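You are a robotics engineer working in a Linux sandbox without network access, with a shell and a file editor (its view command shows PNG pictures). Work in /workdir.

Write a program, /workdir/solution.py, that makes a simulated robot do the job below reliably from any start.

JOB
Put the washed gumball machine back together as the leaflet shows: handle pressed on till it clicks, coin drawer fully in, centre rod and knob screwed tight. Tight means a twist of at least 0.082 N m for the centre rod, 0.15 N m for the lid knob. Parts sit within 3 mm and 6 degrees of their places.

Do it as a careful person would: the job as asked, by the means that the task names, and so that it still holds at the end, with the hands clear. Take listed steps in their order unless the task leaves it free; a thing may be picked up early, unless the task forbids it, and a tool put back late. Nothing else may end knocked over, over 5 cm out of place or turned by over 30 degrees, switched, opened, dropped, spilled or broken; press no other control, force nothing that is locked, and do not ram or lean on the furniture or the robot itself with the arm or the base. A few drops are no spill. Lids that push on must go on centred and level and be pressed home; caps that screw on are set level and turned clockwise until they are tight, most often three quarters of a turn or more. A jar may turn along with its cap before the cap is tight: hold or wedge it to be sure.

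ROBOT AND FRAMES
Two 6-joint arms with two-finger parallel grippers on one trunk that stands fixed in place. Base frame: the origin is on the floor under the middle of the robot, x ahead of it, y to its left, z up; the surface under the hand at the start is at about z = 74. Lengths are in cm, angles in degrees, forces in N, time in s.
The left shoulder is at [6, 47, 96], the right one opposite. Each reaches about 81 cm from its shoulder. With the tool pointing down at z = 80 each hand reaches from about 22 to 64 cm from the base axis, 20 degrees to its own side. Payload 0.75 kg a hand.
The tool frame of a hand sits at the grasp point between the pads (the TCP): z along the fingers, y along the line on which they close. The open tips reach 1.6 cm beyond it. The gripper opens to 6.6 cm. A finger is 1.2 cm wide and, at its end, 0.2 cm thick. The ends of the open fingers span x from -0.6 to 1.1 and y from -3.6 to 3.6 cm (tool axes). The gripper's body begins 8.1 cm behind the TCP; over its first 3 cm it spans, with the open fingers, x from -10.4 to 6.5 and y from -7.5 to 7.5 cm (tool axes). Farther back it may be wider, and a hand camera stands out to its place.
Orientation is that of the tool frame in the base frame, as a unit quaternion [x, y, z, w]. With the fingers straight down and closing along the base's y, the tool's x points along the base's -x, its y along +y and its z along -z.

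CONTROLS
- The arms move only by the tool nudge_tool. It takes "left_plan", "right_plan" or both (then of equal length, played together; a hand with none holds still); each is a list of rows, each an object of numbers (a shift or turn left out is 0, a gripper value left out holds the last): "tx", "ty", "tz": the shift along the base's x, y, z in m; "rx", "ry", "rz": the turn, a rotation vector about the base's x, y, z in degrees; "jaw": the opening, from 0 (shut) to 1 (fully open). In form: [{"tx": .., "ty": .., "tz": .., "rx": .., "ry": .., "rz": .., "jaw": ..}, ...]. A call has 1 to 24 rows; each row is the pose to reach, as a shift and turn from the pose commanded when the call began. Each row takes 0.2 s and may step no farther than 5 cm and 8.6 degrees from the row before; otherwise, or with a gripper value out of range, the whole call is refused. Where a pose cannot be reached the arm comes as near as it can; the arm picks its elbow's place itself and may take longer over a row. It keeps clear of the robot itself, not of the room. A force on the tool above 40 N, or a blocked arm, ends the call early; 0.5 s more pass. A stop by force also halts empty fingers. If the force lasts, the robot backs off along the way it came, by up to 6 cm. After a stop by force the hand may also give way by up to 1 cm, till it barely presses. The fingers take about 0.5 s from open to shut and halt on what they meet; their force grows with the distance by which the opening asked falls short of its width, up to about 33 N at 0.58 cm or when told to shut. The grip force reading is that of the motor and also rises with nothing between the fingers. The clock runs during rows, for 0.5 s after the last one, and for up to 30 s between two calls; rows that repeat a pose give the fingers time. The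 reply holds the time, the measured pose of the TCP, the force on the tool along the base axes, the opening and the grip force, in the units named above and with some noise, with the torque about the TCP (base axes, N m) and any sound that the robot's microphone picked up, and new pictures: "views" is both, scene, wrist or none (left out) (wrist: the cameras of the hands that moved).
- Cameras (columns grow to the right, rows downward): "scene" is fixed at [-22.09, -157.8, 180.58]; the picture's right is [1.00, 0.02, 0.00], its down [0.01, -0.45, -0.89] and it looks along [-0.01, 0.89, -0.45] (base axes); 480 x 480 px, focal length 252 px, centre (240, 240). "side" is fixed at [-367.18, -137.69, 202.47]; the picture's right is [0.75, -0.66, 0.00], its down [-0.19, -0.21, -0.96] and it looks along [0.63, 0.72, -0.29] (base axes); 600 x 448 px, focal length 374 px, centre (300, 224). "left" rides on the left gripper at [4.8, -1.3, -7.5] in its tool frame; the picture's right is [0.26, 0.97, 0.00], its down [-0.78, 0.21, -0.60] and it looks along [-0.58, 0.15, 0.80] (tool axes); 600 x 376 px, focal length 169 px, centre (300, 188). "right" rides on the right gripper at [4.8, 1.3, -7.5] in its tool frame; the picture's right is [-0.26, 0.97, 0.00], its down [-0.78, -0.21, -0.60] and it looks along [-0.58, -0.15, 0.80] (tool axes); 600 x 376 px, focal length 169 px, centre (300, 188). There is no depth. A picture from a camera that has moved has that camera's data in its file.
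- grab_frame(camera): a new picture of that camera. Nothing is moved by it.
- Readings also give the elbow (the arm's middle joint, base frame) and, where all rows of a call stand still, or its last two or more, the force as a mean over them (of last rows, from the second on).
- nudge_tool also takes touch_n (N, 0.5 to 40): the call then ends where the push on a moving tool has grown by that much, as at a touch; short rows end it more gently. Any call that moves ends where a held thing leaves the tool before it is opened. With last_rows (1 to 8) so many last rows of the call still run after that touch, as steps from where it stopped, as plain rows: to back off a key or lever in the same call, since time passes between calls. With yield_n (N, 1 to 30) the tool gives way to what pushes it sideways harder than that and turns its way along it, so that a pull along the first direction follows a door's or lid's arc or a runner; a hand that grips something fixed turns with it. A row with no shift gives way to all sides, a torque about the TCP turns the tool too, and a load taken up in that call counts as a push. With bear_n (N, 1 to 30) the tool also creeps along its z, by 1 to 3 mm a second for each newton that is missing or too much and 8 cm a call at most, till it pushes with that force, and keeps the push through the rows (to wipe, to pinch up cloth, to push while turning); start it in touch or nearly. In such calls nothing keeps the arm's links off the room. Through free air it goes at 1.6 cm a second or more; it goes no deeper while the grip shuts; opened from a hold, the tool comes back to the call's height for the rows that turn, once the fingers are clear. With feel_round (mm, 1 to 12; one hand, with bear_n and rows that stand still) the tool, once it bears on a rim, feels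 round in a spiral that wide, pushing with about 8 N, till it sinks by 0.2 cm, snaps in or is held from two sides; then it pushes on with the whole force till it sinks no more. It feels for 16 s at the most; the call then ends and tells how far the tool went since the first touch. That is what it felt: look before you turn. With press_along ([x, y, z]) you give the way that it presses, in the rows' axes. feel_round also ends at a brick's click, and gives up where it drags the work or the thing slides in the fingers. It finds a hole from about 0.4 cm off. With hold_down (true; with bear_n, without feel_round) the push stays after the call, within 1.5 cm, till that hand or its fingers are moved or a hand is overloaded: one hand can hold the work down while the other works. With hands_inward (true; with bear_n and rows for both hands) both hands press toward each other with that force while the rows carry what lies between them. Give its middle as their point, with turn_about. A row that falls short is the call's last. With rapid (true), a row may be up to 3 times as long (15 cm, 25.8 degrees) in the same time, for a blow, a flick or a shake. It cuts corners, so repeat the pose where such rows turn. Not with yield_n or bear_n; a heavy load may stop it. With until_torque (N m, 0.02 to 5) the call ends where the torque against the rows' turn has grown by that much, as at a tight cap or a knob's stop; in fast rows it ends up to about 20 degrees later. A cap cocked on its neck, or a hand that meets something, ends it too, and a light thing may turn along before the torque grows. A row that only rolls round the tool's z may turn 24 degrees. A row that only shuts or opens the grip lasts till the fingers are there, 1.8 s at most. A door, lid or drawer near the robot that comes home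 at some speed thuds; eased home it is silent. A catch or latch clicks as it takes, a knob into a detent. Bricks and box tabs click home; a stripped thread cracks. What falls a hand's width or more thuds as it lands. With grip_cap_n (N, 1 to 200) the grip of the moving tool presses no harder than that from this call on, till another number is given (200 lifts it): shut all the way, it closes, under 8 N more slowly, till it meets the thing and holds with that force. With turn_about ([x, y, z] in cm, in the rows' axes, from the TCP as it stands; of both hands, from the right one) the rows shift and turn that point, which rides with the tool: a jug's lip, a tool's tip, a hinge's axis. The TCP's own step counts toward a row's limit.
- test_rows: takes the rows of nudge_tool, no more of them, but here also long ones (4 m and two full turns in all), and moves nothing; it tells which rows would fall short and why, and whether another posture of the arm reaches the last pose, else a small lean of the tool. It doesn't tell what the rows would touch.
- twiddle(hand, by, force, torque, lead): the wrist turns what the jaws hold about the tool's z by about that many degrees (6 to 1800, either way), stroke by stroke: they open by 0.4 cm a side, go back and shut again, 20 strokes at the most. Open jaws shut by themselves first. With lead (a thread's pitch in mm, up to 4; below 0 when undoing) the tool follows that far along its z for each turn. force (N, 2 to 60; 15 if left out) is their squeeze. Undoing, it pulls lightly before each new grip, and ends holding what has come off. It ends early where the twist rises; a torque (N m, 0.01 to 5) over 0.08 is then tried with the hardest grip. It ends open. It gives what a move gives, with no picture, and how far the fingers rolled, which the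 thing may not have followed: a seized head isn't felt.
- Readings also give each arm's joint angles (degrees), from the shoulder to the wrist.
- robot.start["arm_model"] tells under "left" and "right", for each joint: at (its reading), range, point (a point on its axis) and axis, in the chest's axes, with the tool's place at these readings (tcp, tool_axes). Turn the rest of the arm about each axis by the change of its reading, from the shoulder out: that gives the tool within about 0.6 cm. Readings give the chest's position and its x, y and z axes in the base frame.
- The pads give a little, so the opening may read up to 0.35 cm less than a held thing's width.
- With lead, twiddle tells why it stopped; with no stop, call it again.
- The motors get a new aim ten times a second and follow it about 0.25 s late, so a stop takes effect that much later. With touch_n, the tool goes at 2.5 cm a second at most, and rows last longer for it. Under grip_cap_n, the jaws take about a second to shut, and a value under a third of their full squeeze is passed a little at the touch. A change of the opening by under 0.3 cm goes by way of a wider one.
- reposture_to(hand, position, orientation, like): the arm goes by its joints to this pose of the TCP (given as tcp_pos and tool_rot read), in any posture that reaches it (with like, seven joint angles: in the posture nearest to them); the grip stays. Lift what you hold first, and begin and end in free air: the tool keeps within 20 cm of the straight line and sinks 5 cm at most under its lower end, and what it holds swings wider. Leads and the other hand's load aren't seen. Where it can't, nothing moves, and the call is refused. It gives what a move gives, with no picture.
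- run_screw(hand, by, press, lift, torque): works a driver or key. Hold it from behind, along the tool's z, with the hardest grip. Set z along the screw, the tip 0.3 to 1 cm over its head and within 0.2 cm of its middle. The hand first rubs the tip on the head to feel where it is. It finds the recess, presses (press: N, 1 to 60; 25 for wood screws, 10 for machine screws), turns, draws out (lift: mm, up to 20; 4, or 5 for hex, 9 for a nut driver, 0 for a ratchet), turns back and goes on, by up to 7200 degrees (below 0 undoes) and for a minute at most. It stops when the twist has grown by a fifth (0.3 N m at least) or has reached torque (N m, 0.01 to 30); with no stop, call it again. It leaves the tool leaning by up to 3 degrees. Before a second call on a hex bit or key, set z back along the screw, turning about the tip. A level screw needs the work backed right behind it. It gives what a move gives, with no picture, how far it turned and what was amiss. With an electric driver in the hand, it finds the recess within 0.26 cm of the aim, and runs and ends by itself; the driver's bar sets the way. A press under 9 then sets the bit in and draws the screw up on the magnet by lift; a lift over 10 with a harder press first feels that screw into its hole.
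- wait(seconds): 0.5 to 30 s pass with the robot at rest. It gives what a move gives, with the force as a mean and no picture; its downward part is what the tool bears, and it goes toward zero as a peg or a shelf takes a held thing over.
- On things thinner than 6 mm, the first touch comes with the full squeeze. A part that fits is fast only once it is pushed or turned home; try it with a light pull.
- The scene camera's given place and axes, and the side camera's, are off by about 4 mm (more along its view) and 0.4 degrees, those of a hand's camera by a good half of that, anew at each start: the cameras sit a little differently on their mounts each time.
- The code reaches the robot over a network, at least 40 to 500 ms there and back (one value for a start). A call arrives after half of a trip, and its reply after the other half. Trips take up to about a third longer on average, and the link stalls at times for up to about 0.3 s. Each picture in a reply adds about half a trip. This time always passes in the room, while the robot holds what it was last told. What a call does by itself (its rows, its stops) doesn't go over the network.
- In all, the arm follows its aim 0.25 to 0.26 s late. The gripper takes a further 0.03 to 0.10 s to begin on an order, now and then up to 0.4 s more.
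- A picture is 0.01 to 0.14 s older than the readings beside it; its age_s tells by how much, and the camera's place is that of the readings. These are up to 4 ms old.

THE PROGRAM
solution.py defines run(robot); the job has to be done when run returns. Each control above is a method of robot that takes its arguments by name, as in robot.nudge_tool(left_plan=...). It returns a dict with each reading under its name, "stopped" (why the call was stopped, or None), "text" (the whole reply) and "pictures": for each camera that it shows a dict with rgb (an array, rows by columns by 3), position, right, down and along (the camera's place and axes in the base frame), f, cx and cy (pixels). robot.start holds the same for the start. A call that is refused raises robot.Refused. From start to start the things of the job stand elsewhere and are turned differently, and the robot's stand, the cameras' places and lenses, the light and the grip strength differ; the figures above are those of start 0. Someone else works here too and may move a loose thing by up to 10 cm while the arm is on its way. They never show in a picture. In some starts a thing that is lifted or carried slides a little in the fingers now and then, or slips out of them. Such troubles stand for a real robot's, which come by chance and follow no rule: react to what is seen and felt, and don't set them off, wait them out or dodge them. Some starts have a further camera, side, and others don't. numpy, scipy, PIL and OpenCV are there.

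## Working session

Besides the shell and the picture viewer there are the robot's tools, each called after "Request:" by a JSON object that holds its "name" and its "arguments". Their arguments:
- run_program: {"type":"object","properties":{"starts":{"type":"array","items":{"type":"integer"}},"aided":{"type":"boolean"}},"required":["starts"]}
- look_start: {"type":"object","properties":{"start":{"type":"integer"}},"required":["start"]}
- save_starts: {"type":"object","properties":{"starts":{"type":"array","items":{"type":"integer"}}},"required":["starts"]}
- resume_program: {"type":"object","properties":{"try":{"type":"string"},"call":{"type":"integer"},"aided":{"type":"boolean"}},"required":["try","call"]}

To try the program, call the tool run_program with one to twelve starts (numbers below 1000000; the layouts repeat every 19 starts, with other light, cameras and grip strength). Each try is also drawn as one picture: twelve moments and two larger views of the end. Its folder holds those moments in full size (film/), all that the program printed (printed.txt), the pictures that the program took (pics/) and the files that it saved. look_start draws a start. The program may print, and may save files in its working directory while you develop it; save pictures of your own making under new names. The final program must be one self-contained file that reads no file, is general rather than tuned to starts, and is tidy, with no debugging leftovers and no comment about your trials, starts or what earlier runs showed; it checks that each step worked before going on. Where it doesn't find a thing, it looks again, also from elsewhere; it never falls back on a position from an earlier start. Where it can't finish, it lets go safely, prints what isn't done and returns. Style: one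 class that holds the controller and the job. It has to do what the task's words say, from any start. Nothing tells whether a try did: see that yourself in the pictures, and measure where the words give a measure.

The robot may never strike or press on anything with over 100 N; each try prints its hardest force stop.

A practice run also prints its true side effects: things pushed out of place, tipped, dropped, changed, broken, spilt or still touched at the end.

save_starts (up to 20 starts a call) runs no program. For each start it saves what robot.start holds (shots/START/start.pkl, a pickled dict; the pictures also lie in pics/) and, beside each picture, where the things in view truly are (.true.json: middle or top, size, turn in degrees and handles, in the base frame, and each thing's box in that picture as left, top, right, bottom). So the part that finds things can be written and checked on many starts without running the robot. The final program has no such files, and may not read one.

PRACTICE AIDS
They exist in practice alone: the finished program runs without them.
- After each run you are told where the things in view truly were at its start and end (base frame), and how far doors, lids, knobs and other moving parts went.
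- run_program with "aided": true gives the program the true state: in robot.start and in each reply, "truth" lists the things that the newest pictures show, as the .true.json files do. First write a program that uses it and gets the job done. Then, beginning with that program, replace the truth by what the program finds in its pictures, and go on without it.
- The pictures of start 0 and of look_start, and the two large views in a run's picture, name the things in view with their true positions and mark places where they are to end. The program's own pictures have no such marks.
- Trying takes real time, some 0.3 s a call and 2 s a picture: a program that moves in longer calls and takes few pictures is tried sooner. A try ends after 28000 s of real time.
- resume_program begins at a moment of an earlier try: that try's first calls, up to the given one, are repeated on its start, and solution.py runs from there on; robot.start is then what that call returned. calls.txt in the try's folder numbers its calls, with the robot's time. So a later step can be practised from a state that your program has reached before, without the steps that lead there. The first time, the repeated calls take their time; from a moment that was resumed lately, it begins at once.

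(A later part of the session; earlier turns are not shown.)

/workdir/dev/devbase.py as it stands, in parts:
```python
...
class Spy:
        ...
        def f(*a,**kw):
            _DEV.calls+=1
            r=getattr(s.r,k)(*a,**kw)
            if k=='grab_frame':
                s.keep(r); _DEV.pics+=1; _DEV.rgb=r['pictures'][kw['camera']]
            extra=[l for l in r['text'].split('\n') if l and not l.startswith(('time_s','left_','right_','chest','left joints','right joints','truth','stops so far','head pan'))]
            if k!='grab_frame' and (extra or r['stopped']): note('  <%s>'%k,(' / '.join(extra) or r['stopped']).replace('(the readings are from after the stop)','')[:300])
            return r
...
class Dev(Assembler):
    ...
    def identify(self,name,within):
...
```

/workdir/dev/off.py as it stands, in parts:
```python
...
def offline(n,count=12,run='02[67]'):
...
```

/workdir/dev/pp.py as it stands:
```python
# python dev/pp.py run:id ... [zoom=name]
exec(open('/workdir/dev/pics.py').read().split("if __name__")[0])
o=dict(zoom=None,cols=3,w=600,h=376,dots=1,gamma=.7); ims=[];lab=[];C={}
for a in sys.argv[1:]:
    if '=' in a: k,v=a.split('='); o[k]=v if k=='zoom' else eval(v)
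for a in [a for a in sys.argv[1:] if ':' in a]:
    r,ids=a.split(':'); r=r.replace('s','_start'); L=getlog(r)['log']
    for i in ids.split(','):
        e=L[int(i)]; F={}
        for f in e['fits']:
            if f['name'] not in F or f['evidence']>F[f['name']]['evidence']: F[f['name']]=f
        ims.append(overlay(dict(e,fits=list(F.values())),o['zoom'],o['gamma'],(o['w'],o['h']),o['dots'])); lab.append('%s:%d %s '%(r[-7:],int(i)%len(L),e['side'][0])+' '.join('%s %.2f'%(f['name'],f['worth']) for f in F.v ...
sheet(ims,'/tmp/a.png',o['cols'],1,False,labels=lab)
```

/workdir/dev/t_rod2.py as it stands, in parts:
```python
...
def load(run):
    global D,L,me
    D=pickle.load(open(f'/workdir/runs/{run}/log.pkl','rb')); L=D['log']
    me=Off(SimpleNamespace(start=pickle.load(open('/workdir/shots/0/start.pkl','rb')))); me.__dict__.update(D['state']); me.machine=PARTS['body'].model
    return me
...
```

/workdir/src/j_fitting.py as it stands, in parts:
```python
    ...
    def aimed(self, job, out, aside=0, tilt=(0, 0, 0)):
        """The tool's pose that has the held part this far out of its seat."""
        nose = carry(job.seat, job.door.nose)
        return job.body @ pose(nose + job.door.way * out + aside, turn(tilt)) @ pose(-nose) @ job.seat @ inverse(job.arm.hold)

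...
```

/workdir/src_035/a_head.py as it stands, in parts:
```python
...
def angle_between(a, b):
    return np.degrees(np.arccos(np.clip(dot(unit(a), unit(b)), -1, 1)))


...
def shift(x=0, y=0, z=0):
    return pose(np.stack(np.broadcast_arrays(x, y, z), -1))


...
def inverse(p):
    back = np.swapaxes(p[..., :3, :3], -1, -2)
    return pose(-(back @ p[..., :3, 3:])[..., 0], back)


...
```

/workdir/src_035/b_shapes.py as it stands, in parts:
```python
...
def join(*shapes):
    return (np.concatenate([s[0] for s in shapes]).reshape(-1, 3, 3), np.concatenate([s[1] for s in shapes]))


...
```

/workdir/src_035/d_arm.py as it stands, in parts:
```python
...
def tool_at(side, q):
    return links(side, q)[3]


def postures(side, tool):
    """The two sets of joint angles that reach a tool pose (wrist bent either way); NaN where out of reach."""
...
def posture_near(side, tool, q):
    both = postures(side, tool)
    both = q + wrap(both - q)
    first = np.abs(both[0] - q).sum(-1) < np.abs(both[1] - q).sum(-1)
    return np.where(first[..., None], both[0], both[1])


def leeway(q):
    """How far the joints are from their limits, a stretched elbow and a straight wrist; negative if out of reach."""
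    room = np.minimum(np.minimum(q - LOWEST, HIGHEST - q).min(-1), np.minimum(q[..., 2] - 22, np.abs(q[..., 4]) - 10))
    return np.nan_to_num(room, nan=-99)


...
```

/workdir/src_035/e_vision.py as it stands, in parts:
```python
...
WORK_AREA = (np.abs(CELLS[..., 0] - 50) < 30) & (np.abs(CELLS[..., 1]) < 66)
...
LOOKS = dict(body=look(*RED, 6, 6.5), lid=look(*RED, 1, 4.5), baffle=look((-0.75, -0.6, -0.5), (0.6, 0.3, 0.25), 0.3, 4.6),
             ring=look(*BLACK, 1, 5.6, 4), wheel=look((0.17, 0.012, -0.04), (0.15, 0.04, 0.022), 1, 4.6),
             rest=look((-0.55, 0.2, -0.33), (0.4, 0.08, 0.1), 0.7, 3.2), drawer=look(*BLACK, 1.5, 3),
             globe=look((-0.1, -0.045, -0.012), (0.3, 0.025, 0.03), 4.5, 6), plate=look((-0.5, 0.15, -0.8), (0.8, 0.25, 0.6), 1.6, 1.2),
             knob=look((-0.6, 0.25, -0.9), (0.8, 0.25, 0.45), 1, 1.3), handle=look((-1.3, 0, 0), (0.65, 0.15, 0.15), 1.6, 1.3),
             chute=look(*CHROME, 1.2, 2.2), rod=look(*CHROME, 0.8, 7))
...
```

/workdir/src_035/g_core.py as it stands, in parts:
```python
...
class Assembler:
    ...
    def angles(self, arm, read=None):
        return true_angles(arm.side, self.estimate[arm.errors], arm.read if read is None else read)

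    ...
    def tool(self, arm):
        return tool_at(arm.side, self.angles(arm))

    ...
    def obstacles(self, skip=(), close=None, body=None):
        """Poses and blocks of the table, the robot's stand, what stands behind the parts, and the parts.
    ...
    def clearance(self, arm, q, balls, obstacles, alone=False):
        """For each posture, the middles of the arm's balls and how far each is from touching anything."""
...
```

```bash
cd /workdir; cat src/h_planning.py
```

```text
    # ------------------------------------------------------------ choosing grasps and places

    @contextmanager
    def supposing(self, cleared=(), fitted=()):
        """Plans as if some loose parts were cleared away and others fitted."""
        before = self.ignored, self.fitted
        self.ignored, self.fitted = [*self.ignored, *cleared], [*self.fitted, *fitted]
        try:
            yield
        finally:
            self.ignored, self.fitted = before

    def stances(self, arm, name, tools, openings, way=4 * Z, close=(), body=None, careful=True):
        """For tool poses (places by grasps): the postures at them, backed off from them and shifted by way, and their cost."""
        q = postures(arm.side, np.stack([tools, tools @ shift(z=-4), pose(np.reshape(way, (-1, 1, 3))) @ tools], 2))
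        room = np.where(np.nan_to_num(np.abs(q - q[..., :1, :]).max((-1, -2)), nan=99) < 60, leeway(q).min(-1), -99)
        cost = 4 * np.exp(-np.maximum(room, 0) / 9) + 3 * (q[..., 0, 4] < 0) + 0.0001 * q[..., 0, 3] ** 2
        cost = np.where(room > 1.5, cost, np.inf)
        q, cost = np.where((cost[0] <= cost[1])[..., None, None], q[0], q[1]), cost.min(0)
        tips = carry(tools, [(-0.1, 0, 1.56), (0.85, 0, 1.56)])[..., 2].min(-1) - np.abs(tools[..., 2, 1]) * openings / 2
        cost[tips < self.estimate[36] - 0.1] = np.inf
        obstacles = self.obstacles([name], close, body) if careful else self.obstacles(PARTS, ())[1:]
        for opening in np.unique(openings):
            good = np.isfinite(cost) & (openings == opening)
            if good.any():
                free = self.clearance(arm, q[good], hand_balls(arm.side, opening), obstacles, alone=True)[1].min((1, 2))
                cost[good] += np.where(free > 0.2, 3 * np.exp(-np.maximum(free, 0) / 0.7), np.inf)
        return q, cost

    def takings(self, arm, name, places, choice, body=None):
        """Stances for taking a part from the table, or from where it lies askew in the machine."""
        close = ['body'] + self.fitted if self.in_machine(name) else []
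        q, cost = self.stances(arm, name, places[:, None] @ choice.approach, choice.opening, self.way_out(name), close, body)
        return q, cost + choice.cost

    def way_out(self, name):
        """The shift that frees a part from where it lies."""
        if not self.in_machine(name):
            return Z * (5 if name == 'rod' else 3)
        body, door = self.where('body'), ENTRIES[name]
        out = (inverse(body) @ self.where(name) - PARTS[name].seat)[:3, 3] @ door.way
        return body[:3, :3] @ door.way * max(door.clear + 2 - out, 2)

    def fittings(self, arm, name, body):
        """For each final grasp of a part: the best turn of its seat, the postures there, and their cost."""
        choice, door, turns, seat = GRASPS[name][GRASPS[name].final], ENTRIES[name], symmetries(name), PARTS[name].seat
        machine, way = ['body'] + self.fitted, door.way * (door.clear + 2)
        q, cost = self.stances(arm, name, (body @ turns @ seat)[:, None] @ choice.tool, choice.opening, body[:3, :3] @ way, machine, body)
        cost[self.room_for(name, body @ pose(np.outer([0, 0.5, 1], way)) @ seat, machine).min() < 0.4] = np.inf
        cost += np.nan_to_num(stiffness_cost(q[..., 0, :]) / 2)
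        if name in THREADS:
            cost += np.nan_to_num(SIDES[arm.side] * q[..., 0, 5] / 150 + 1) * (choice.lean == 0)
        if name == 'handle':
            for n, k in zip(*np.nonzero(np.isfinite(cost))):
                cost[n, k] += max(self.plan_brace(self.other(arm), body, q[n, k, 0]).cost - 6, 0)
        best, each = cost.argmin(0), np.arange(len(choice))
        return turns[best], q[best, each], cost[best, each]

    def plan_brace(self, arm, body, busy):
        """How this arm can hold the body by its wall while the other one has the posture busy."""
        choice = GRASPS['body'][GRASPS['body'].tool[:, 1, 3] > -3]
        q, cost = (v[0] for v in self.stances(arm, 'body', (body @ choice.tool)[None], choice.opening, Z, self.fitted, body))
        cost += choice.cost + 3 * (np.abs(choice.tool[:, 0, 3]) > 3)
        theirs, sizes = arm_balls(self.other(arm).side, busy, hand_balls(self.other(arm).side, 4))
        for k in np.flatnonzero(np.isfinite(cost)):
            own, radii = arm_balls(arm.side, q[k], hand_balls(arm.side, 3))
            apart = (norm(own[..., None, :] - theirs) - sizes - radii[:, None]).min()
            cost[k] += 8 * np.exp(2 - apart) if apart > 2 else np.inf
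        k = cost.argmin()
        return SimpleNamespace(arm=arm, grasp=choice[k], postures=q[k], before=q[k, 1], cost=cost[k])

    def plan_fitting(self, name, body, places=None):
        """For each place of a part, the cheapest way to take it from there into the machine in one grasp."""
        places, choice = self.where(name)[None] if places is None else places, GRASPS[name][GRASPS[name].final]
        plans = [SimpleNamespace(cost=np.inf)] * len(places)
        for arm in self.arms.values():
            turns, there, cost = self.fittings(arm, name, body)
            cost += [self.setbacks.count((arm.side, grasp.tool.tobytes())) for grasp in choice]
            good = np.argsort(cost + choice.cost)[:min(np.isfinite(cost).sum(), 5000 // len(places))]
            q, total = self.takings(arm, name, places, choice[good]) if len(good) else ((), ())
            for n, row in enumerate(total):
                k = (row + cost[good]).argmin()
                if row[k] + cost[good[k]] < plans[n].cost:
                    plans[n] = SimpleNamespace(arm=arm, grasp=choice[good[k]], before=q[n, k, 1], turn=turns[good[k]],
                                               there=there[good[k], 2], cost=row[k] + cost[good[k]])
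        return plans

    def room_for(self, name, places, skip=()):
        """How far a part would be from other things at each of these places."""
        balls = balls_of(PARTS[name].solids)
        points = carry(places, balls[:, :3])
        return np.min([(distance_to(block, carry(inverse(place), points)) - balls[:, 3]).min(-1)
                       for place, block, _ in self.obstacles([name, *skip])[1:]], 0)

    def plan_move(self, name, body, avoid=np.zeros((0, 3))):
        """The best way to put a part down elsewhere, from where it can go into the machine; avoid lists circles (x, y, radius).
        A tumbled part is brought as near to standing as one grasp allows."""
        lies = [lie for lie in PARTS[name].lies if (self.tumbled(name) if is_tumbled(lie) else name != 'rod')]
        plans = (self.plan_laying(name, lie, body, avoid) for lie in lies)
        return next((plan for plan in plans if np.isfinite(plan.cost)), SimpleNamespace(cost=np.inf))

    def plan_laying(self, name, lie, body, avoid):
        x, y, angle = self.random.uniform((22, -60, 0), (66, 60, 360), (3000, 3)).T
        places, size = shift(x, y, self.estimate[36]) @ spin(Z, angle), max(PARTS[name].reach, LOOKS[name].radius)
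        near, far = np.sort([norm(places[:, :2, 3] - shoulder(side)[:2]) for side in SIDES], 0)
        places = places[(near > 22) & (near < 62) & self.on_table(places, size)]
        room = np.minimum(self.room_for(name, places @ lie), (norm(places[:, None, :2, 3] - avoid[:, :2]) - avoid[:, 2]).min(1, initial=99) - size)
        keep = np.flatnonzero(room > 1.5)[:700 if name in SIDE_PARTS and not is_tumbled(lie) else 200]
        if not len(keep):
            return SimpleNamespace(cost=np.inf)
        places, plans = places[keep] @ lie, []
        if is_tumbled(lie) and name != 'rod':
            righting = GRASPS[name][np.abs(GRASPS[name].lean) < 55]
            later = np.min([self.takings(arm, name, places, righting)[1].min(1) for arm in self.arms.values()], 0)
        else:
            later = [plan.cost for plan in self.plan_fitting(name, body, places)]
        later = np.minimum(later, 14 + 0.1 * np.abs(places[:, 1, 3]))
        later += 3 * np.exp(-room[keep] / 2) + 0.02 * norm((places - self.where(name))[:, :3, 3])
        for arm in self.arms.values():
            q, cost = (v[0] for v in self.takings(arm, name, self.where(name)[None], GRASPS[name]))
            good = np.argsort(cost)[:min(np.isfinite(cost).sum(), 24)]
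            best = np.argsort(later + np.maximum(norm(places[:, :2, 3] - shoulder(arm.side)[:2]) - 60, 0) ** 2 / 12)[:150]
            if len(good):
                there, total = self.stances(arm, name, places[best, None] @ GRASPS[name].tool[good], GRASPS[name].opening[good])
                total += cost[good] + later[best, None]
                n, k = np.unravel_index(total.argmin(), total.shape)
                plans.append(SimpleNamespace(arm=arm, grasp=GRASPS[name][good[k]], before=q[good[k], 1], target=places[best[n]],
                                             there=there[n, k, 2], cost=total[n, k]))
        return min(plans, key=lambda plan: plan.cost, default=SimpleNamespace(cost=np.inf))

    def hindrances(self, name, body=None):
        """What it costs at best to take a part, or to fit it into the body at this pose, if loose parts may be cleared away.
        Also gives those parts, and circles to keep them out of."""
        def best():
            options = [(arm, *self.fittings(arm, name, body)[1:]) if body is not None else
                       (arm, *[v[0] for v in self.takings(arm, name, self.where(name)[None], GRASPS[name])]) for arm in self.arms.values()]
            return min(((cost.min(), arm, q[cost.argmin()]) for arm, q, cost in options), key=lambda option: option[0])

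        cost = best()[0]
        loose = [other for other in self.lying() if other not in (name, 'body', 'rod', 'rest', *self.ignored)]
        with self.supposing(loose):
            cleared, arm, q = best() if cost > 5 else (cost, None, None)
            if cleared + 4 >= cost:
                return cost, [], np.zeros((0, 3))
            busy = [(arm, q)]
            if name == 'handle' and body is not None:
                busy.append((self.other(arm), self.plan_brace(self.other(arm), body, q[0]).postures))
        balls = [np.c_[arm_balls(arm.side, q, hand_balls(arm.side, 5))] for arm, postures in busy for q in postures]
        if body is not None:
            door = ENTRIES[name]
            balls += [balls_at(name, body @ pose(door.way * out) @ PARTS[name].seat) for out in np.linspace(0, door.clear + 2, 3)]
        balls = np.concatenate(balls)
        hits = [other for other in loose if self.gap_to(other, balls[:, :3], balls[:, 3]) < 1]
        return cleared + 2.5 * len(hits), hits, balls[balls[:, 2] - balls[:, 3] < TABLE + 10][:, [0, 1, 3]]

    def shut_in(self, name, body):
        """By how much a part is harder to take with the machine at this pose than without it."""
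        if name in self.ignored or norm((self.where(name) - body)[:2, 3]) > 26:
            return 0
        beside, alone = (min(self.takings(arm, name, self.where(name)[None], GRASPS[name], there)[1].min(initial=25)
                             for arm in self.arms.values()) for there in (body, shift(z=-99) @ body))
        return max(beside - alone - 1, 0)

    def ease_of_fitting(self, name, bodies):
        """Rough cost of fitting a part for each pose of the body, with a price for having to put it down on the way."""
        choice, door, costs = GRASPS[name][GRASPS[name].final], ENTRIES[name], []
        for arm in self.arms.values():
            taking = np.minimum(self.takings(arm, name, self.where(name)[None], choice)[1], 5 + choice.cost)
            fitting = self.stances(arm, name, (bodies @ PARTS[name].seat)[:, None] @ choice.tool, choice.opening,
                                   bodies[:, :3, :3] @ door.way * (door.clear + 2), careful=False)[1]
            costs.append((taking + fitting).min(1))
        return np.minimum(np.min(costs, 0), 30)

    def gap_to(self, name, middles, radii):
        """How far a part is from a set of balls, or from each of several sets."""
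        own = carry(inverse(self.where(name)), middles)
        return np.min([(distance_to(block, own) - radii).min(-1) for block in PARTS[name].solids], 0)

    def in_the_way(self, bodies):
        """For each loose part, whether the body with what is fitted to it would come too near it at these poses."""
        balls = np.concatenate([balls_at(name, PARTS[name].seat) for name in ['body'] + self.fitted])
        balls = balls[balls[:, 2] < 4]
        return {name: self.gap_to(name, carry(bodies, balls[:, :3]), balls[:, 3]) < (2.8 if name in ('globe', 'rest') else 1.8)
                for name in self.lying() if name != 'body'}

    def plan_station(self, names):
        """Where the body should stand for fitting these parts: its poses on the way there, and the parts in that way."""
        now, sides = self.where('body'), [name for name in names if name in SIDE_PARTS]
        x, y, angle = grid(np.arange(31, 58, 2.5), np.arange(-21, 22, 3.5), np.arange(-180, 180, 15) if sides else [0, -20, 20])
        steps = np.r_[np.zeros((1, 3)), np.c_[x - now[0, 3], y - now[1, 3], angle]]
        bodies = shift(*steps[:, :2].T) @ now @ spin(Z, steps[:, 2])
        near, far = np.sort([norm(bodies[:, :2, 3] - shoulder(side)[:2]) for side in SIDES], 0)
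        cost = (np.maximum(near - 51, 0) ** 2 / 6 + np.maximum(far - 59, 0) ** 2 / 20) * (0.25 if sides else 1)
        cost += 0.04 * norm(steps[:, :2]) + 0.006 * np.abs(steps[:, 2]) + steps.any(1) * (2.5 + 99 * ~self.on_table(bodies, 7))
        for name in SIDE_PARTS:
            if name not in self.fitted:
                cost += self.ease_of_fitting(name, bodies) * (1 if name in names else 0.15)
        blocked = self.in_the_way(bodies)
        rough = cost + sum((20 if name in ('rest', 'rod') else 2.5) * hit for name, hit in blocked.items()) * steps.any(1)
        best = SimpleNamespace(cost=np.inf)
        for k in np.argsort(rough)[:120]:
            if rough[k] >= best.cost:
                break
            part, ways = np.linspace(0, 1, 2 + int(norm(steps[k, :2]) / 1.5 + abs(steps[k, 2]) / 10)) if k else np.zeros(1), []
            for turned in (part, np.clip(2 * part - 1, 0, 1), np.clip(2 * part, 0, 1)):
                way = shift(*np.outer(steps[k, :2], part)) @ now @ spin(Z, turned * steps[k, 2])
                hits = [name for name, hit in self.in_the_way(way).items() if hit[1:].sum() > hit[0] * min(3, len(way) - 1)]
                ways.append(SimpleNamespace(cost=cost[k] + sum(20 if name in ('rest', 'rod') else 2.5 for name in hits), way=way, hits=hits))
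            station = min(ways, key=lambda option: option.cost)
            for n, name in enumerate(names):
                with self.supposing(station.hits, names[:n]):
                    if station.cost < best.cost:
                        station.cost += self.shut_in(name, bodies[k])
                    if station.cost < best.cost and name in sides:
                        station.cost += np.clip(self.hindrances(name, bodies[k])[0] - 3, 0, 20)
            best = min(best, station, key=lambda option: option.cost)
        return best

    def plan_drag(self, way):
        """The grasp on the body's wall that takes it farthest along its way."""
        plans, choice = [], GRASPS['body']
        choice = choice[choice.tool[:, 1, 3] > -3] if 'chute' in self.fitted else choice
        for arm in self.arms.values():
            tools = way[:, None] @ choice.tool
            q, cost = self.stances(arm, 'body', tools, choice.opening, Z, self.fitted, careful=False)
            cost[0] = self.stances(arm, 'body', tools[:1], choice.opening, Z, self.fitted)[1][0]
            smooth = np.abs(np.diff(q[:, :, 0], axis=0, prepend=q[:1, :, 0])).max(-1) < 40
            good = np.cumprod(np.isfinite(cost) & smooth, 0).astype(bool)
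            total = np.where(good, cost + stiffness_cost(q[:, :, 0]), 0).max(0) + choice.cost + 20 * (1 - good.mean(0)) + 99 * ~good[1]
            k = total.argmin()
            plans.append(SimpleNamespace(arm=arm, grasp=choice[k], before=q[0, k, 1], way=way[good[:, k]], cost=total[k]))
        return min(plans, key=lambda plan: plan.cost)

    def on_table(self, places, radius):
        return look_up(self.table_room, ((places[:, :2, 3] - CELLS[0, 0, :2]) / CELL)[:, ::-1]) >= radius
```

```bash
cd /workdir; export OMP_NUM_THREADS=1; for s in 68 73; do awk '/INSTALL globe/{f=1} f' runs/036_start$s/notes.txt | grep -v -E "head pan|examine|offset|   fit" | head -12 | cut -c1-200; done; cat > dev/t_route.py <<'E'
__name__='x'; exec(open('/workdir/dev/t_rod2.py').read())
for run in ('036_start68','036_start73'):
    me=load(run); me.views=[]; arm=me.arms['left']; job=arm.job
    print(run,'q',me.angles(arm),'tool',me.tool(arm)[:3,3],'backdrop',me.backdrop[0,3],'there',job.there,'lean',job.grasp.lean)
    goal=posture_near(arm.side,me.aimed(job,job.door.clear+2),job.there); print('goal',goal,leeway(goal),leeway(me.angles(arm)))
    balls=me.balls(arm); ends,room=me.clearance(arm,np.array([me.angles(arm),goal]),balls,me.obstacles())
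    for k in (0,1):
        i=np.argsort(room[k])[:4]; print(' room',room[k][i],i,len(balls),ends[k][i].round(0).tolist())
    print(' tilt',angle_between(tool_at(arm.side,np.array([me.angles(arm),goal]))[:,:3,:3]@arm.hold[:3,2],Z))
    print(' home',me.homes['globe'][:3,3],postures(arm.side,shift(z=3)@me.homes['globe']@inverse(arm.hold)))
E
python dev/t_route.py; python dev/pp.py 036s68:141,142,143 036s73:136,137,139 cols=3 dots=1
```

```text
[1154 c561 p141] INSTALL globe
[1154 c561 p141]   take globe left lean 30.00 cost 3.09
[1167 c567 p143]     gap 0.48 of 0.30
[1170 c569 p144]   fetched globe hold [-0.37 -1.19  0.69 -7.43  4.73  3.9 ]
[1170 c569 p144] TROUBLE no free way for the left arm route < route < route < travel < present
[1170 c569 p144] TROUBLE no free way for the left arm route < route < route < travel < put_down
[1170 c569 p144] TROUBLE no free way for the left arm route < route < route < travel < put_down
[1170 c569 p144] TROUBLE no free way for the left arm route < route < route < travel < put_down
[1170 c569 p144] TROUBLE no free way for the left arm route < route < route < travel < put_down
[1170 c569 p144] TROUBLE no free way for the left arm route < route < route < travel < put_down
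[1170 c569 p144] TROUBLE no free way for the left arm route < route < route < travel < put_down
[1170 c569 p144] TROUBLE no free way for the left arm route < route < route < travel < put_down
[1416 c569 p136] INSTALL globe
[1416 c569 p136]   take globe left lean 30.00 cost 3.13
[1452 c582 p138]     gap 0.49 of 0.30
[1455 c584 p139]   fetched globe hold [-0.24 -0.29  0.24 -1.61  0.21 -0.92]
[1455 c584 p139] TROUBLE no free way for the left arm route < route < route < travel < present
[1484 c586 p140] TROUBLE a short move lies out of reach slide < put_down < free_hand < persist
[1484 c586 p140] TROUBLE no free way for the left arm route < route < route < travel < put_down
[1484 c586 p140] TROUBLE no free way for the left arm route < route < route < travel < put_down
[1484 c586 p140] TROUBLE no free way for the left arm route < route < route < travel < put_down
[1484 c586 p140] TROUBLE no free way for the left arm route < route < route < travel < put_down
[1484 c586 p140] TROUBLE no free way for the left arm route < route < route < travel < put_down
[1484 c586 p140] TROUBLE no free way for the left arm route < route < route < travel < put_down
036_start68 q [ 32.03  53.94  45.38  14.15  53.67 150.78] tool [60.3   8.39 86.67] backdrop 79.47233314112731 there [ 59.2   32.25  43.73  19.48  81.08 139.69] lean 30.0
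goal [57.92   nan   nan   nan   nan   nan] -99.0 16.057748406953714
 room [24.5 24.5 24.5 25.5] [112 117 118 113] 112 [[30.0, 32.0, 109.0], [14.0, 42.0, 100.0], [21.0, 37.0, 104.0], [35.0, 29.0, 108.0]]
 room [24.5 24.5 24.5 25.5] [112 117 118 113] 112 [[nan, nan, nan], [nan, nan, nan], [nan, nan, nan], [nan, nan, nan]]
 tilt [8.88  nan]
 home [63.99 10.12 73.73] [[29.73   nan   nan   nan   nan   nan]
 [29.73   nan   nan   nan   nan   nan]]
036_start73 q [ 31.07  58.2   36.54  17.5   60.66 146.3 ] tool [60.61  7.99 86.91] backdrop 73.26811401883353 there [  66.88   17.71   67.1   -23.97   76.94 -126.  ] lean 30.0
goal [  63.46   12.46   74.61  -15.37   67.39 -128.72] 46.28022633879692 11.79759723210487
 room [2.6  2.67 2.68 2.85] [29 27 33 25] 112 [[61.0, 8.0, 77.0], [63.0, 6.0, 77.0], [61.0, 10.0, 77.0], [64.0, 5.0, 77.0]]
 room [3.3 3.7 3.7 3.7] [66 68 78 64] 112 [[35.0, 7.0, 100.0], [34.0, 4.0, 100.0], [32.0, 8.0, 100.0], [36.0, 10.0, 100.0]]
 tilt [7.56 0.  ]
 home [64.5   8.98 73.75] [[28.75   nan   nan   nan   nan   nan]
 [28.75   nan   nan   nan   nan   nan]]
```

View /tmp/a.png

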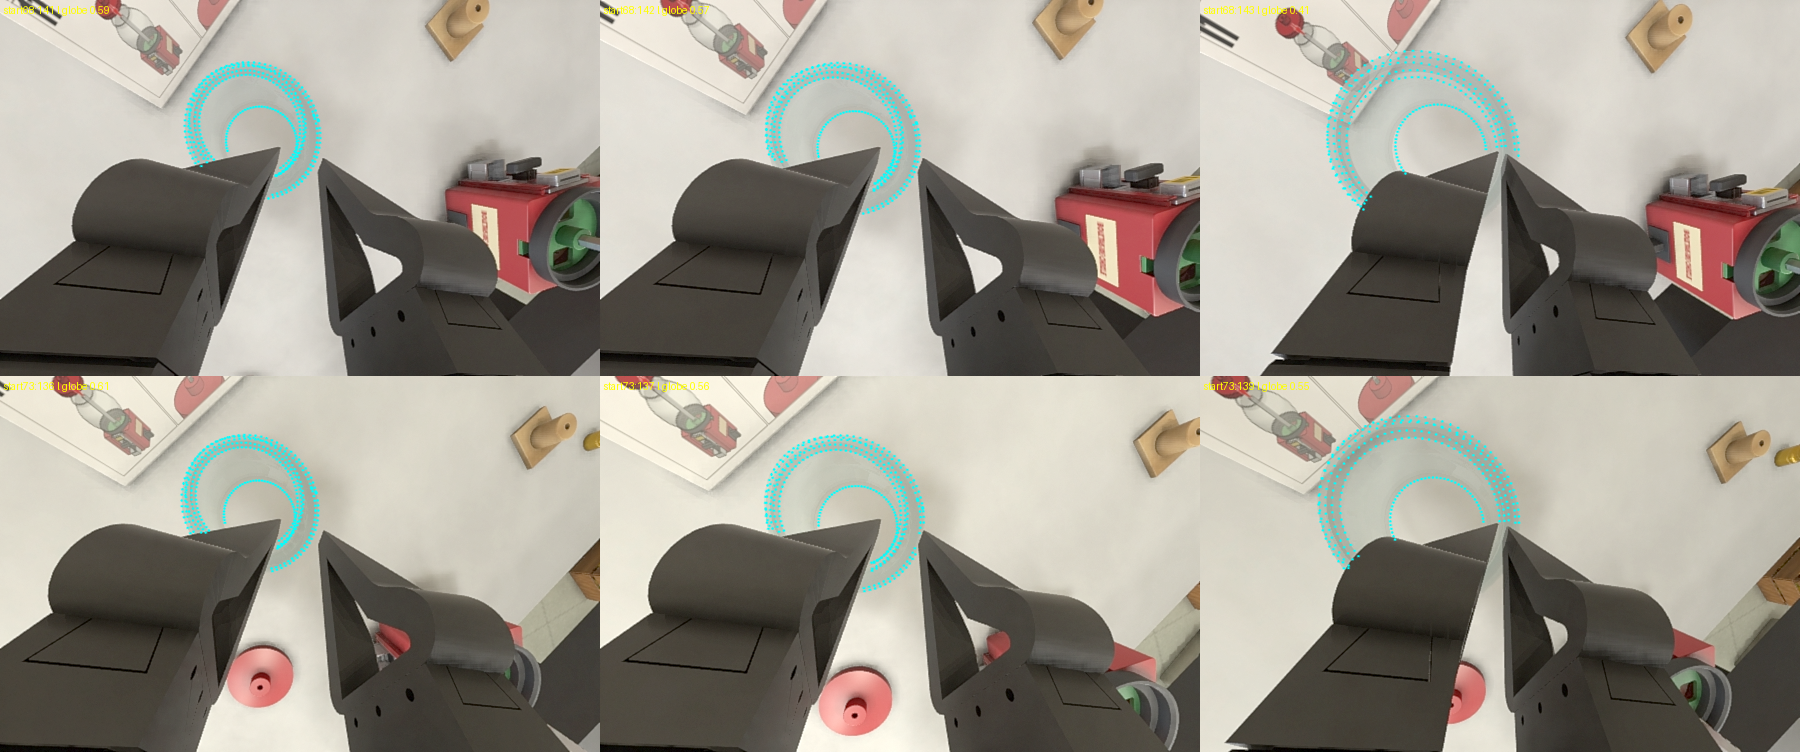

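```bash
cd /workdir; export OMP_NUM_THREADS=1; cat > dev/t_gl.py <<'E'
__name__='x'; exec(open('/workdir/dev/t_rod2.py').read())
for d in sorted(glob.glob('/workdir/runs/03[46]_start*')):
    load(d.split('/')[-1]); out=[]
    for i,e in enumerate(L):
        if e['held']=='globe' and 'globe' in e['truth']:
            fs=[f for f in e['fits'] if f['name']=='globe']
            nxt=L[i+1]['hold'] if i+1<len(L) else me.arms[e['side']].hold
            nxt=next((x['hold'] for x in L[i+1:] if x['side']==e['side']),me.arms[e['side']].hold)
            p=e['camera']@inverse(e['mount'])@nxt
            out.append('%d:%d/%.0f(%.2f)'%(i,e['truth']['globe']['tilt'],angle_between(p[:3,2],Z),max(f['worth'] for f in fs) if fs else 0))
    print(d[-11:],' '.join(out[:6]))
E
python dev/t_gl.py; grep -n "TOP_HEAVY" src/*.py; sed -n '/def globe_shape/,/^def /p' src/c_parts.py; sed -n '/^def postures/,/^def posture_near/p;/^def leeway/,/^def /p' src/d_arm.py; grep -n "RANGE\|LIMITS" src/d_arm.py | head -3
```

```text
034_start57 26:2/2(0.60) 27:1/0(0.62) 143:3/3(0.63) 144:2/1(0.67) 145:5/5(0.65) 146:5/5(0.65)
034_start58 129:2/3(0.47) 130:1/2(0.56) 131:4/5(0.59) 132:4/5(0.58) 133:1/1(0.59) 134:2/1(0.56)
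034_start59 145:5/6(0.61) 146:1/0(0.56) 147:4/5(0.57) 148:4/5(0.55) 149:0/2(0.53) 150:1/2(0.52)
034_start60 153:4/4(0.65) 154:2/0(0.65) 155:5/5(0.61) 156:5/5(0.63) 157:1/1(0.64) 158:0/1(0.61)
034_start61 36:1/1(0.40) 37:1/1(0.49) 145:0/1(0.51) 146:2/1(0.51) 147:5/5(0.54) 148:5/5(0.56)
034_start62 136:6/6(0.60) 137:3/2(0.69) 138:4/5(0.68) 139:4/5(0.69) 140:0/1(0.65) 141:1/0(0.65)
034_start63 133:3/4(0.63) 134:1/0(0.65) 135:4/5(0.59) 136:4/5(0.62) 137:1/1(0.61) 138:1/0(0.59)
034_start64 139:7/8(0.65) 140:1/0(0.67) 141:4/5(0.67) 142:4/5(0.69) 143:1/1(0.63) 144:1/0(0.63)
034_start65 132:2/2(0.69) 133:1/0(0.74) 134:5/5(0.73) 135:6/5(0.77) 136:1/1(0.78) 137:0/0(0.77)
034_start66 134:6/7(0.46) 135:2/1(0.55) 136:4/5(0.54) 137:4/5(0.54) 138:1/1(0.51) 139:1/0(0.52)
036_start67 146:4/5(0.60) 147:1/1(0.61) 148:4/5(0.58) 149:4/5(0.59) 150:0/1(0.60) 151:0/1(0.59)
036_start68 143:8/9(0.41)
036_start69 134:0/1(0.68) 135:1/0(0.71) 139:2/3(0.66) 140:1/0(0.66) 147:2/3(0.78) 148:1/1(0.81)
036_start70 127:3/4(0.60) 128:2/0(0.63) 129:4/5(0.63) 130:4/5(0.65) 131:1/2(0.67) 132:1/1(0.66)
036_start71 159:1/1(0.68) 160:2/2(0.66) 161:4/5(0.66) 162:4/5(0.67) 163:0/1(0.66) 164:0/1(0.64)
036_start72 94:0/1(0.56) 95:1/1(0.51) 148:1/2(0.55) 149:1/1(0.59) 150:3/5(0.58) 151:4/4(0.57)
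036_start73 138:8/2(0.36) 139:7/8(0.55)
036_start74 142:3/4(0.56) 143:1/0(0.60) 144:4/5(0.54) 145:4/5(0.55) 146:0/1(0.55) 147:1/0(0.55)
036_start75 138:4/5(0.65) 139:2/1(0.64) 140:5/5(0.63) 141:5/5(0.61) 142:1/1(0.58) 143:1/1(0.58)
036_start76 26:1/2(0.60) 27:1/0(0.59) 143:5/6(0.62) 144:2/1(0.64) 145:5/5(0.63) 146:4/5(0.65)
036_start77 133:1/1(0.59) 134:1/1(0.49) 135:3/5(0.49) 136:4/5(0.51) 137:1/1(0.51) 138:0/1(0.53)
036_start78 131:4/4(0.68) 140:3/4(0.70) 141:1/1(0.70) 142:4/5(0.66) 143:4/5(0.68) 144:0/1(0.68)
src/d_arm.py:144:TOP_HEAVY = ('body', 'globe', 'rod', 'ring', 'wheel', 'baffle', 'lid')
src/g_core.py:413:            upright = arm.held not in TOP_HEAVY or angle_between(tool_at(arm.side, q)[:, :3, :3] @ arm.hold[:3, 2], Z) < lean + 15
src/g_core.py:421:            if arm.held in TOP_HEAVY and lean < 20:
def globe_shape():
    outer = np.array([(4.8, 0), (4.8, 1.07), (5.56, 2), (6.11, 3.2), (6.34, 4.4), (6.23, 5.6), (5.88, 6.8), (5.02, 7.9),
                      (3.99, 9.25), (3.99, 10)])
    inner = outer - (0.29, 0)
    shell, lining = lathe(np.r_[inner[:1], outer, inner[::-1], outer[:1]], crease=179)[1], lathe(inner)[1]
    return NO_FACES, np.r_[shell[shell[:, 12] != 0], lining[lining[:, 12] < 0]]


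def lid_shape():
def postures(side, tool):
    """The two sets of joint angles that reach a tool pose (wrist bent either way); NaN where out of reach."""
    s, w = SIDES[side], carry(tool, -HAND * Z) - shoulder(side)
    d = np.where(norm(w) < UPPER_ARM + FOREARM, np.maximum(norm(w), 2), np.nan)
    swing, drop = np.degrees(np.arctan2(w[..., 1], w[..., 0])), angle_between(w, Z)
    up, down = (np.degrees(np.arccos((a * a + d * d - b * b) / (2 * a * d)))
                for a, b in ((UPPER_ARM, FOREARM), (FOREARM, UPPER_ARM)))
    m = inverse(spin(Z, swing) @ spin(Y, drop + down)) @ tool
    return np.stack([np.stack([s * swing, drop - up - BEND, up + down + BEND,
                               s * np.degrees(np.arctan2(f * m[..., 1, 2], f * m[..., 0, 2])),
                               f * np.degrees(np.arccos(np.clip(m[..., 2, 2], -1, 1))),
                               s * np.degrees(np.arctan2(f * m[..., 2, 1], -f * m[..., 2, 0]))], -1) for f in (1, -1)])


def posture_near(side, tool, q):
def leeway(q):
    """How far the joints are from their limits, a stretched elbow and a straight wrist; negative if out of reach."""
    room = np.minimum(np.minimum(q - LOWEST, HIGHEST - q).min(-1), np.minimum(q[..., 2] - 22, np.abs(q[..., 4]) - 10))
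    return np.nan_to_num(room, nan=-99)


def stiffness_cost(q):
```

```bash
cd /workdir; export OMP_NUM_THREADS=1; sed -n 1,36p src/f_holds.py; grep -v -E "head pan|examine|offset|   fit|out of reach" runs/036_start71/notes.txt | awk -F'[][ ]' '$2<1050' | cut -c1-150 | head -100
```

```text
# ---------------------------------------------------------------- how the parts are held and put in

ROUND, FLATS = np.arange(0, 360, 20), np.arange(30, 390, 60)
CENTRED = np.array([0.08, 0, 0.8])  # a pinch on the wrist's axis, for what is screwed
TIPS = np.array([0.37, 0, 1.25])  # a pinch for what lies very low
LEANS = np.array([-58, -50, -40, -25, -10, 0, 10, 20, 30, 40, 47])
LOW, UPRIGHT, SKEWS = LEANS[:2], LEANS[2:], (0, -22, 22)


def grasps(contact, width, azimuths, leans=LEANS, about=(0,), skews=(0,), best=5, spare=1.8, final=True, pinch=PINCH,
           extra=0.0):
    """Grasps in a part's frame. The fingertips meet at contact and close along y turned by the azimuth; the hand
    leans away from its camera's side; about repeats all that round the part's axis. The hand may approach skewed,
    and then turns the part as it shuts. Only final grasps can fit the part."""
    about, azimuth, lean, skew = grid(about, azimuths, leans, skews)
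    fields = dict(tool=(4, 4), approach=(4, 4), pinch=3, cost=(), width=(), opening=(), about=(), lean=(), skew=(), final=())
    found = np.recarray(len(lean), [(name, bool if name == 'final' else float, shape) for name, shape in fields.items()])
    found.tool, found.approach = (spin(Z, about) @ pose(contact) @ spin(Z, azimuth + k * skew) @ spin(Y, 180 + lean) @ pose(-pinch)
                                  for k in (0, 1))
    found.cost = np.minimum(((lean - best) / 25) ** 2, np.abs(lean - best) / 15) + np.abs(skew) / 6 + extra
    found.width, found.opening = width, np.minimum(width + spare + 0.6 * (skew != 0), OPEN)
    found.final, found.pinch, found.about, found.lean, found.skew = final, pinch, about, lean, skew
    return found


def hub_grasps(height, width, leans):
    return [grasps((0, 0, height), width, ROUND, leans), grasps((0, 0, height), width, ROUND, np.setdiff1d(LEANS, leans), final=False)]


def all_round(contact, width, azimuth, leans=np.arange(-180, 180, 15)):
    """Grasps from round one closing line, for a part that has tumbled."""
    return np.concatenate([grasps(contact, width, [azimuth + 90 - 90 * s], s * leans, spare=1.6, final=False, pinch=TIPS, extra=3)
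                           for s in (1, -1)])

[77 c33 p12]   identify handle True [ 22.83 -30.18  -0.41   0.     0.   -21.03]
[77 c33 p12]   identify chute False
[77 c33 p12] FIND chute
[111 c35 p13]   identify chute False
[130 c38 p14]   identify chute False
[153 c42 p15]   identify chute False
[171 c44 p16]   identify chute False
[195 c47 p17]   identify chute False
[216 c50 p18]   identify chute False
[242 c53 p19]   identify chute False
[259 c55 p20]   identify chute False
[279 c57 p21]   identify chute False
[299 c59 p22]   identify chute False
[299 c59 p22] TROUBLE the chute is nowhere to be seen find < find < persist
[318 c62 p22] FIND chute
[326 c65 p23]   found [33.18 10.37 73.61] -26.01
[326 c65 p23]    truth chute [32.0, 11.4, 75.7] yaw -22.00 tilt 0 [74.0, 77.4]
[395 c84 p29] INSTALL drawer
[395 c84 p29] DRAG right [33.5 -3.5] 60.28 0.24
[395 c84 p29]   take body right lean 0.00 cost 0.24
[420 c95 p31]     gap 0.68 of 0.70
[439 c106 p35]   now [34.09 -4.08] 50.79
[439 c106 p35]    truth body [35.2, -4.1, 78.5] yaw 51.00 tilt 0 [74.0, 83.0]
[439 c106 p35] MOVE drawer 6.63 [49.06 -3.79] up [0. 0. 1.]
[439 c106 p35]   take drawer right lean 20.00 cost 6.63
[461 c116 p37]     gap 3.88 of 3.96
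[488 c128 p40]    truth drawer [50.0, -3.2, 75.3] yaw 92.00 tilt 0 [74.0, 76.7]
[488 c128 p40]   take drawer left lean 35.00 cost 2.76
[508 c137 p42]     gap 1.11 of 1.12
[511 c139 p43]   fetched drawer hold [ 0.    0.05 -0.04  0.29  0.06  0.07]
[563 c170 p51]   inspected drawer [ 0.01 -0.02 -0.07  0.04 -0.8   0.19]
[563 c170 p51]       TRUE drawer in body [ 3.81 -0.02  1.9 ] yaw 0.00 tilt 0 body [35.2, -4.1, 78.5] 51.00 0
[563 c170 p51] DONE drawer
[563 c170 p51] INSTALL chute
[563 c170 p51] MOVE chute 6.04 [ 35.07 -18.7 ] up [0. 0. 1.]
[563 c170 p51]   take chute right lean -25.00 cost 6.04
[596 c183 p53]     gap 4.90 of 5.00
[618 c194 p56]    truth chute [36.1, -18.3, 75.7] yaw 57.00 tilt 0 [74.0, 77.4]
[618 c194 p56]   take chute right lean 30.00 cost 1.34
[634 c202 p58]     gap 3.11 of 3.10
[636 c204 p59]   fetched chute hold [-0.    0.05 -0.03  0.59  0.17 -0.19]
[675 c230 p69]   inspected chute [ 0.03 -0.03  0.25  0.96  0.15  0.11]
[675 c230 p69]       TRUE chute in body [ 0.09 -7.02  2.3 ] yaw 1.00 tilt 0 body [35.2, -4.1, 78.5] 51.00 0
[675 c230 p69] DONE chute
[675 c230 p69] INSTALL plate
[675 c230 p69]   take plate right lean 40.00 cost 1.77
[696 c241 p71]     gap 2.92 of 3.00
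[698 c243 p72]   fetched plate hold [-0.02 -0.21 -0.22 -0.91 -0.18 -0.44]
[746 c271 p79]   inspected plate [0.03 0.13 0.09 1.57 0.23 0.11]
[746 c271 p79]       TRUE plate in body [-0.02 -6.38  6.4 ] yaw 0.00 tilt 90 body [35.2, -4.1, 78.5] 52.00 0
[746 c271 p79] DONE plate
[746 c271 p79] INSTALL handle
[746 c271 p79] MOVE handle 6.46 [ 35.13 -19.92] up [0. 0. 1.]
[746 c271 p79]   take handle right lean -25.00 cost 6.46
[757 c273 p80]   gaps [5.61, 2.3]
[757 c273 p80] TROUBLE the handle is not where it was lose < lose < sight < take < take
[762 c276 p80] FIND handle
[773 c280 p81]   identify handle False
[780 c282 p82]   identify handle False [ 19.58 -21.4   -0.3    0.     0.   -38.16]
[787 c284 p83]   identify handle True [  24.23  -20.67   -0.31   -0.     -0.   -130.51]
[787 c284 p83]   found [30.66  1.61 73.69] 51.49
[787 c284 p83] INSTALL handle
[787 c284 p83] DRAG right [36. -7.] 36.74 0.14
[787 c284 p83]   take body right lean 0.00 cost 0.14
[814 c295 p85]     gap 0.71 of 0.70
[826 c302 p87]   now [35.82 -6.99] 53.84
[826 c302 p87]    truth body [36.8, -7.0, 78.5] yaw 54.00 tilt 0 [74.0, 83.0]
[826 c302 p87] MOVE handle 4.29 [ 45.48 -21.12] up [0. 0. 1.]
[826 c302 p87]   take handle right lean 0.00 cost 4.29
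[839 c305 p88]   gaps [5.62, 0.01]
[839 c305 p88] TROUBLE the handle is not where it was lose < lose < sight < take < take
[844 c308 p88] FIND body
[847 c310 p89]   identify body True lie [0] [35.79 -6.95] 53.97 views [88] cpu 3.00
[847 c310 p89]   found [35.79 -6.95 73.68] 53.97
[847 c310 p89]    truth body [36.8, -7.0, 78.5] yaw 54.00 tilt 0 [74.0, 83.0]
[847 c310 p89] FIND handle
[863 c314 p90]   identify handle False
[868 c316 p91]   identify handle False [ 11.42  -9.47  -0.32   0.     0.   -67.68]
[884 c320 p92]   identify handle False [ 11.42  -9.47  -0.32   0.     0.   -67.68]
[892 c322 p93]   identify handle False [ 11.42  -9.47  -0.32   0.     0.   -67.68]
[892 c322 p93]   found [43.86 -9.13 73.68] 114.32
[892 c322 p93] INSTALL handle
[892 c322 p93] DRAG right [33.5 -3.5] 38.97 0.15
[892 c322 p93]   take body right lean 0.00 cost 0.15
[915 c333 p95]     gap 0.68 of 0.70
[926 c340 p97]   now [34.02 -4.19] 30.35
[926 c340 p97]    truth body [35.0, -4.4, 78.5] yaw 31.00 tilt 0 [74.0, 83.0]
[926 c340 p97] MOVE handle 2.81 [ 32.93 -44.89] up [0. 0. 1.]
[926 c340 p97]   take handle right lean 20.00 cost 2.81
[933 c342 p98]   gaps [2.84, 0.01]
[933 c342 p98] TROUBLE the handle is not where it was lose < lose < sight < take < take
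[938 c345 p98] FIND handle
[945 c348 p99]   identify handle False [  14.79  -10.01   -0.33   -0.     -0.   -136.44]
[950 c350 p100]   found [ 54.89 -18.63  73.67] 0.51
[950 c350 p100]    truth handle [55.6, -18.2, 75.2] yaw -178.00 tilt 0 [74.0, 76.4]
[950 c350 p100] INSTALL handle
[950 c350 p100]   take handle right lean 35.00 cost 1.45
[973 c360 p102]     gap 3.70 of 3.80
[976 c362 p103]   fetched handle hold [ 0.   -0.06 -0.13 -1.49 -0.07  0.47]
[989 c367 p105]   take body left lean 0.00 cost 0.29
```

```bash
cd /workdir; export OMP_NUM_THREADS=1; sed -n '/^def clearness/,$p' src/e_vision.py; cat > dev/t_id.py <<'E'
import sys
exec(open('/workdir/dev/off.py').read())
me,T=offline(int(sys.argv[2]),run=sys.argv[1])
_e=me.examine; _l=me.likely_places
def ex(name,place,lies):
    r=_e(name,place,lies); 
    if name in sys.argv[3]: print('   ',name,place[:2],'worth %.2f'%r.worth,r.sure,[(round(f.worth,2),round(f.weight)) for _,f in r.fits],'true',T[name]['centre'])
    return r
def lp(name,within):
    r=_l(name,within)
    if name in sys.argv[3]: print(name,[(p[:2].round(1).tolist(),round(float(l),2)) for p,l in r])
    return r
me.examine=ex; me.likely_places=lp
print({n:me.identify(n,WORK_AREA) for n in LOOKS})
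E
python dev/t_id.py 036 71 handle,chute; python dev/pp.py 036s71:0,1,2,3,4,5,6,7,8,9,10,11 cols=3
```

```text
def clearness(view, camera, places):
    """How well a camera with this pose would show each place: from 0 (hidden, far or at a slant) to 1."""
    points = carry(inverse(camera), places)
    free = (look_up(view.mask, pixels(view, points), cv2.INTER_NEAREST) == 0) & (points[..., 2] > 5)
    return free * np.clip((58 - norm(points)) / 28, 0, 1) * (camera[..., 2:3, 3] - TABLE) / norm(points)


# ---------------------------------------------------------------- the table from above
# Maps have one value for each cell of the table. A tint is a colour's brightness, redness and blueness beside the table's.

CELL = 0.5
CELLS = np.stack(np.meshgrid(np.arange(10, 92, CELL), np.arange(-76, 76, CELL), [TABLE], indexing='ij'), -1)[:, :, 0]
WORK_AREA = (np.abs(CELLS[..., 0] - 50) < 30) & (np.abs(CELLS[..., 1]) < 66)


def look(tint, tolerance, height, radius, hole=0.0):
    """How a part looks from above: a disc of this tint at this height."""
    return SimpleNamespace(tint=np.array(tint), tolerance=np.array(tolerance), height=height, radius=radius, hole=hole)


RED, BLACK, CHROME = ((-0.85, 0.95, 0.05), (0.9, 0.5, 0.15)), ((-1.6, 0, 0), (0.7, 0.15, 0.15)), ((-0.7, 0, 0), (0.45, 0.1, 0.1))
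LOOKS = dict(body=look(*RED, 6, 6.5), lid=look(*RED, 1, 4.5), baffle=look((-0.75, -0.6, -0.5), (0.6, 0.3, 0.25), 0.3, 4.6),
             ring=look(*BLACK, 1, 5.6, 4), wheel=look((0.17, 0.012, -0.04), (0.15, 0.04, 0.022), 1, 4.6),
             rest=look((-0.55, 0.2, -0.33), (0.4, 0.08, 0.1), 0.7, 3.2), drawer=look(*BLACK, 1.5, 3),
             globe=look((-0.1, -0.045, -0.012), (0.3, 0.025, 0.03), 4.5, 6), plate=look((-0.5, 0.15, -0.8), (0.8, 0.25, 0.6), 1.6, 1.2),
             knob=look((-0.6, 0.25, -0.9), (0.8, 0.25, 0.45), 1, 1.3), handle=look((-1.3, 0, 0), (0.65, 0.15, 0.15), 1.6, 1.3),
             chute=look(*CHROME, 1.2, 2.2), rod=look(*CHROME, 0.8, 7))


def tints(view, camera):
    """The picture's tints; the table's own colour is taken from its middle, and its brightness locally."""
    colours = np.log(view.image + 8)
    tint = np.dstack([colours.mean(2), colours[..., 0] - colours[..., 1], colours[..., 2] - colours[..., 1]])
    middle = CELLS[(np.abs(CELLS[..., 0] - 52) < 20) & (np.abs(CELLS[..., 1] - 3) < 40)][::3]
    samples = look_up(tint, pixels(view, carry(inverse(camera), middle)))[clearness(view, camera, middle) > 0]
    if len(samples) < 50:
        return np.full_like(tint, np.nan)
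    typical = samples[::len(samples) // 50 or 1]
    alike = (np.abs(samples - typical[:, None]) < (0.3, 0.02, 0.02)).all(-1)
    tint -= np.median(samples[alike[alike.sum(1).argmax()]], 0)
    table = ((np.abs(tint) < (0.45, 0.025, 0.025)).all(-1) & (view.mask == 0)).astype(np.float32)
    tint[..., 0] -= cv2.blur(tint[..., 0] * table, (91, 91)) / (cv2.blur(table, (91, 91)) + 0.02)
    return tint


def looks_bare(tint):
    return (np.abs(tint) < (0.45, 0.03, 0.03)).all(-1)


def around(place, radius):
    return norm(CELLS[..., :2] - place[:2]) < radius


def disc_mean(values, radius, hole=0.0):
    offsets = norm(np.stack(np.meshgrid(*[np.arange(-24, 25) * CELL] * 2), -1))
    kernel = np.clip((radius - offsets) / CELL + 0.5, 0, 1) * (offsets >= hole)
    return cv2.filter2D(values, -1, kernel / kernel.sum())


def bar_mean(values, length):
    """The greatest mean along a bar through each cell, less that beside the bar."""
    x, y = np.meshgrid(*[np.arange(-14, 15) * CELL] * 2)
    means = []
    for a in np.radians(np.arange(0, 180, 10)):
        inside, across = np.abs(x * np.cos(a) + y * np.sin(a)) < length / 2, np.abs(y * np.cos(a) - x * np.sin(a))
        bar, beside = inside & (across < 0.6), inside & (across > 1.3) & (across < 2.3)
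        means.append(cv2.filter2D(values, -1, bar / bar.sum() - beside / beside.sum()))
    return np.max(means, 0)


def silhouette(view, model, seen):
    mask = np.zeros(view.mask.shape, np.uint8)
    points = carry(seen, outline(model, inverse(seen)[:3, 3])[0])
    if points[:, 2].min() > 2:
        cv2.fillConvexPoly(mask, cv2.convexHull(np.round(pixels(view, points)).astype(np.int32)), 1)
    return cv2.dilate(mask, round_kernel(3))
handle [([55.5, -20.5], 0.78), ([31.5, 12.0], 0.44), ([72.0, 41.5], 0.26), ([70.0, 48.5], 0.25)]
    handle [ 55.5 -20.5] worth 0.55 True [(np.float64(0.68), 20), (np.float64(0.72), 10)] true [55.6, -18.2, 75.2]
    handle [31.5 12. ] worth 0.59 True [(np.float64(0.74), 18), (np.float64(0.6), 29), (np.float64(0.69), 17)] true [55.6, -18.2, 75.2]
    handle [72.  41.5] worth 0.42 False [(np.float64(0.51), 15), (np.float64(0.47), 21), (np.float64(0.5), 14)] true [55.6, -18.2, 75.2]
    handle [70.  48.5] worth 0.41 False [(np.float64(0.43), 16), (np.float64(0.56), 12), (np.float64(0.48), 15)] true [55.6, -18.2, 75.2]
chute [([56.0, -20.5], 0.44), ([24.0, 62.5], 0.1), ([40.5, -20.5], 0.08), ([51.0, -32.0], 0.07)]
    chute [ 56.  -20.5] worth 0.31 False [(np.float64(0.3), 68), (np.float64(0.44), 25)] true [32.0, 11.4, 75.7]
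    chute [24.  62.5] worth 0.38 False [(np.float64(0.41), 112)] true [32.0, 11.4, 75.7]
    chute [ 40.5 -20.5] worth 0.32 False [(np.float64(0.29), 64), (np.float64(0.43), 29), (np.float64(0.35), 30)] true [32.0, 11.4, 75.7]
    chute [ 51. -32.] worth 0.35 False [(np.float64(0.4), 40), (np.float64(0.37), 16)] true [32.0, 11.4, 75.7]
{'body': np.True_, 'lid': np.True_, 'baffle': np.True_, 'ring': np.True_, 'wheel': np.True_, 'rest': np.True_, 'drawer': np.True_, 'globe': np.True_, 'plate': np.True_, 'knob': np.True_, 'handle': np.True_, 'chute': False, 'rod': np.True_}
```

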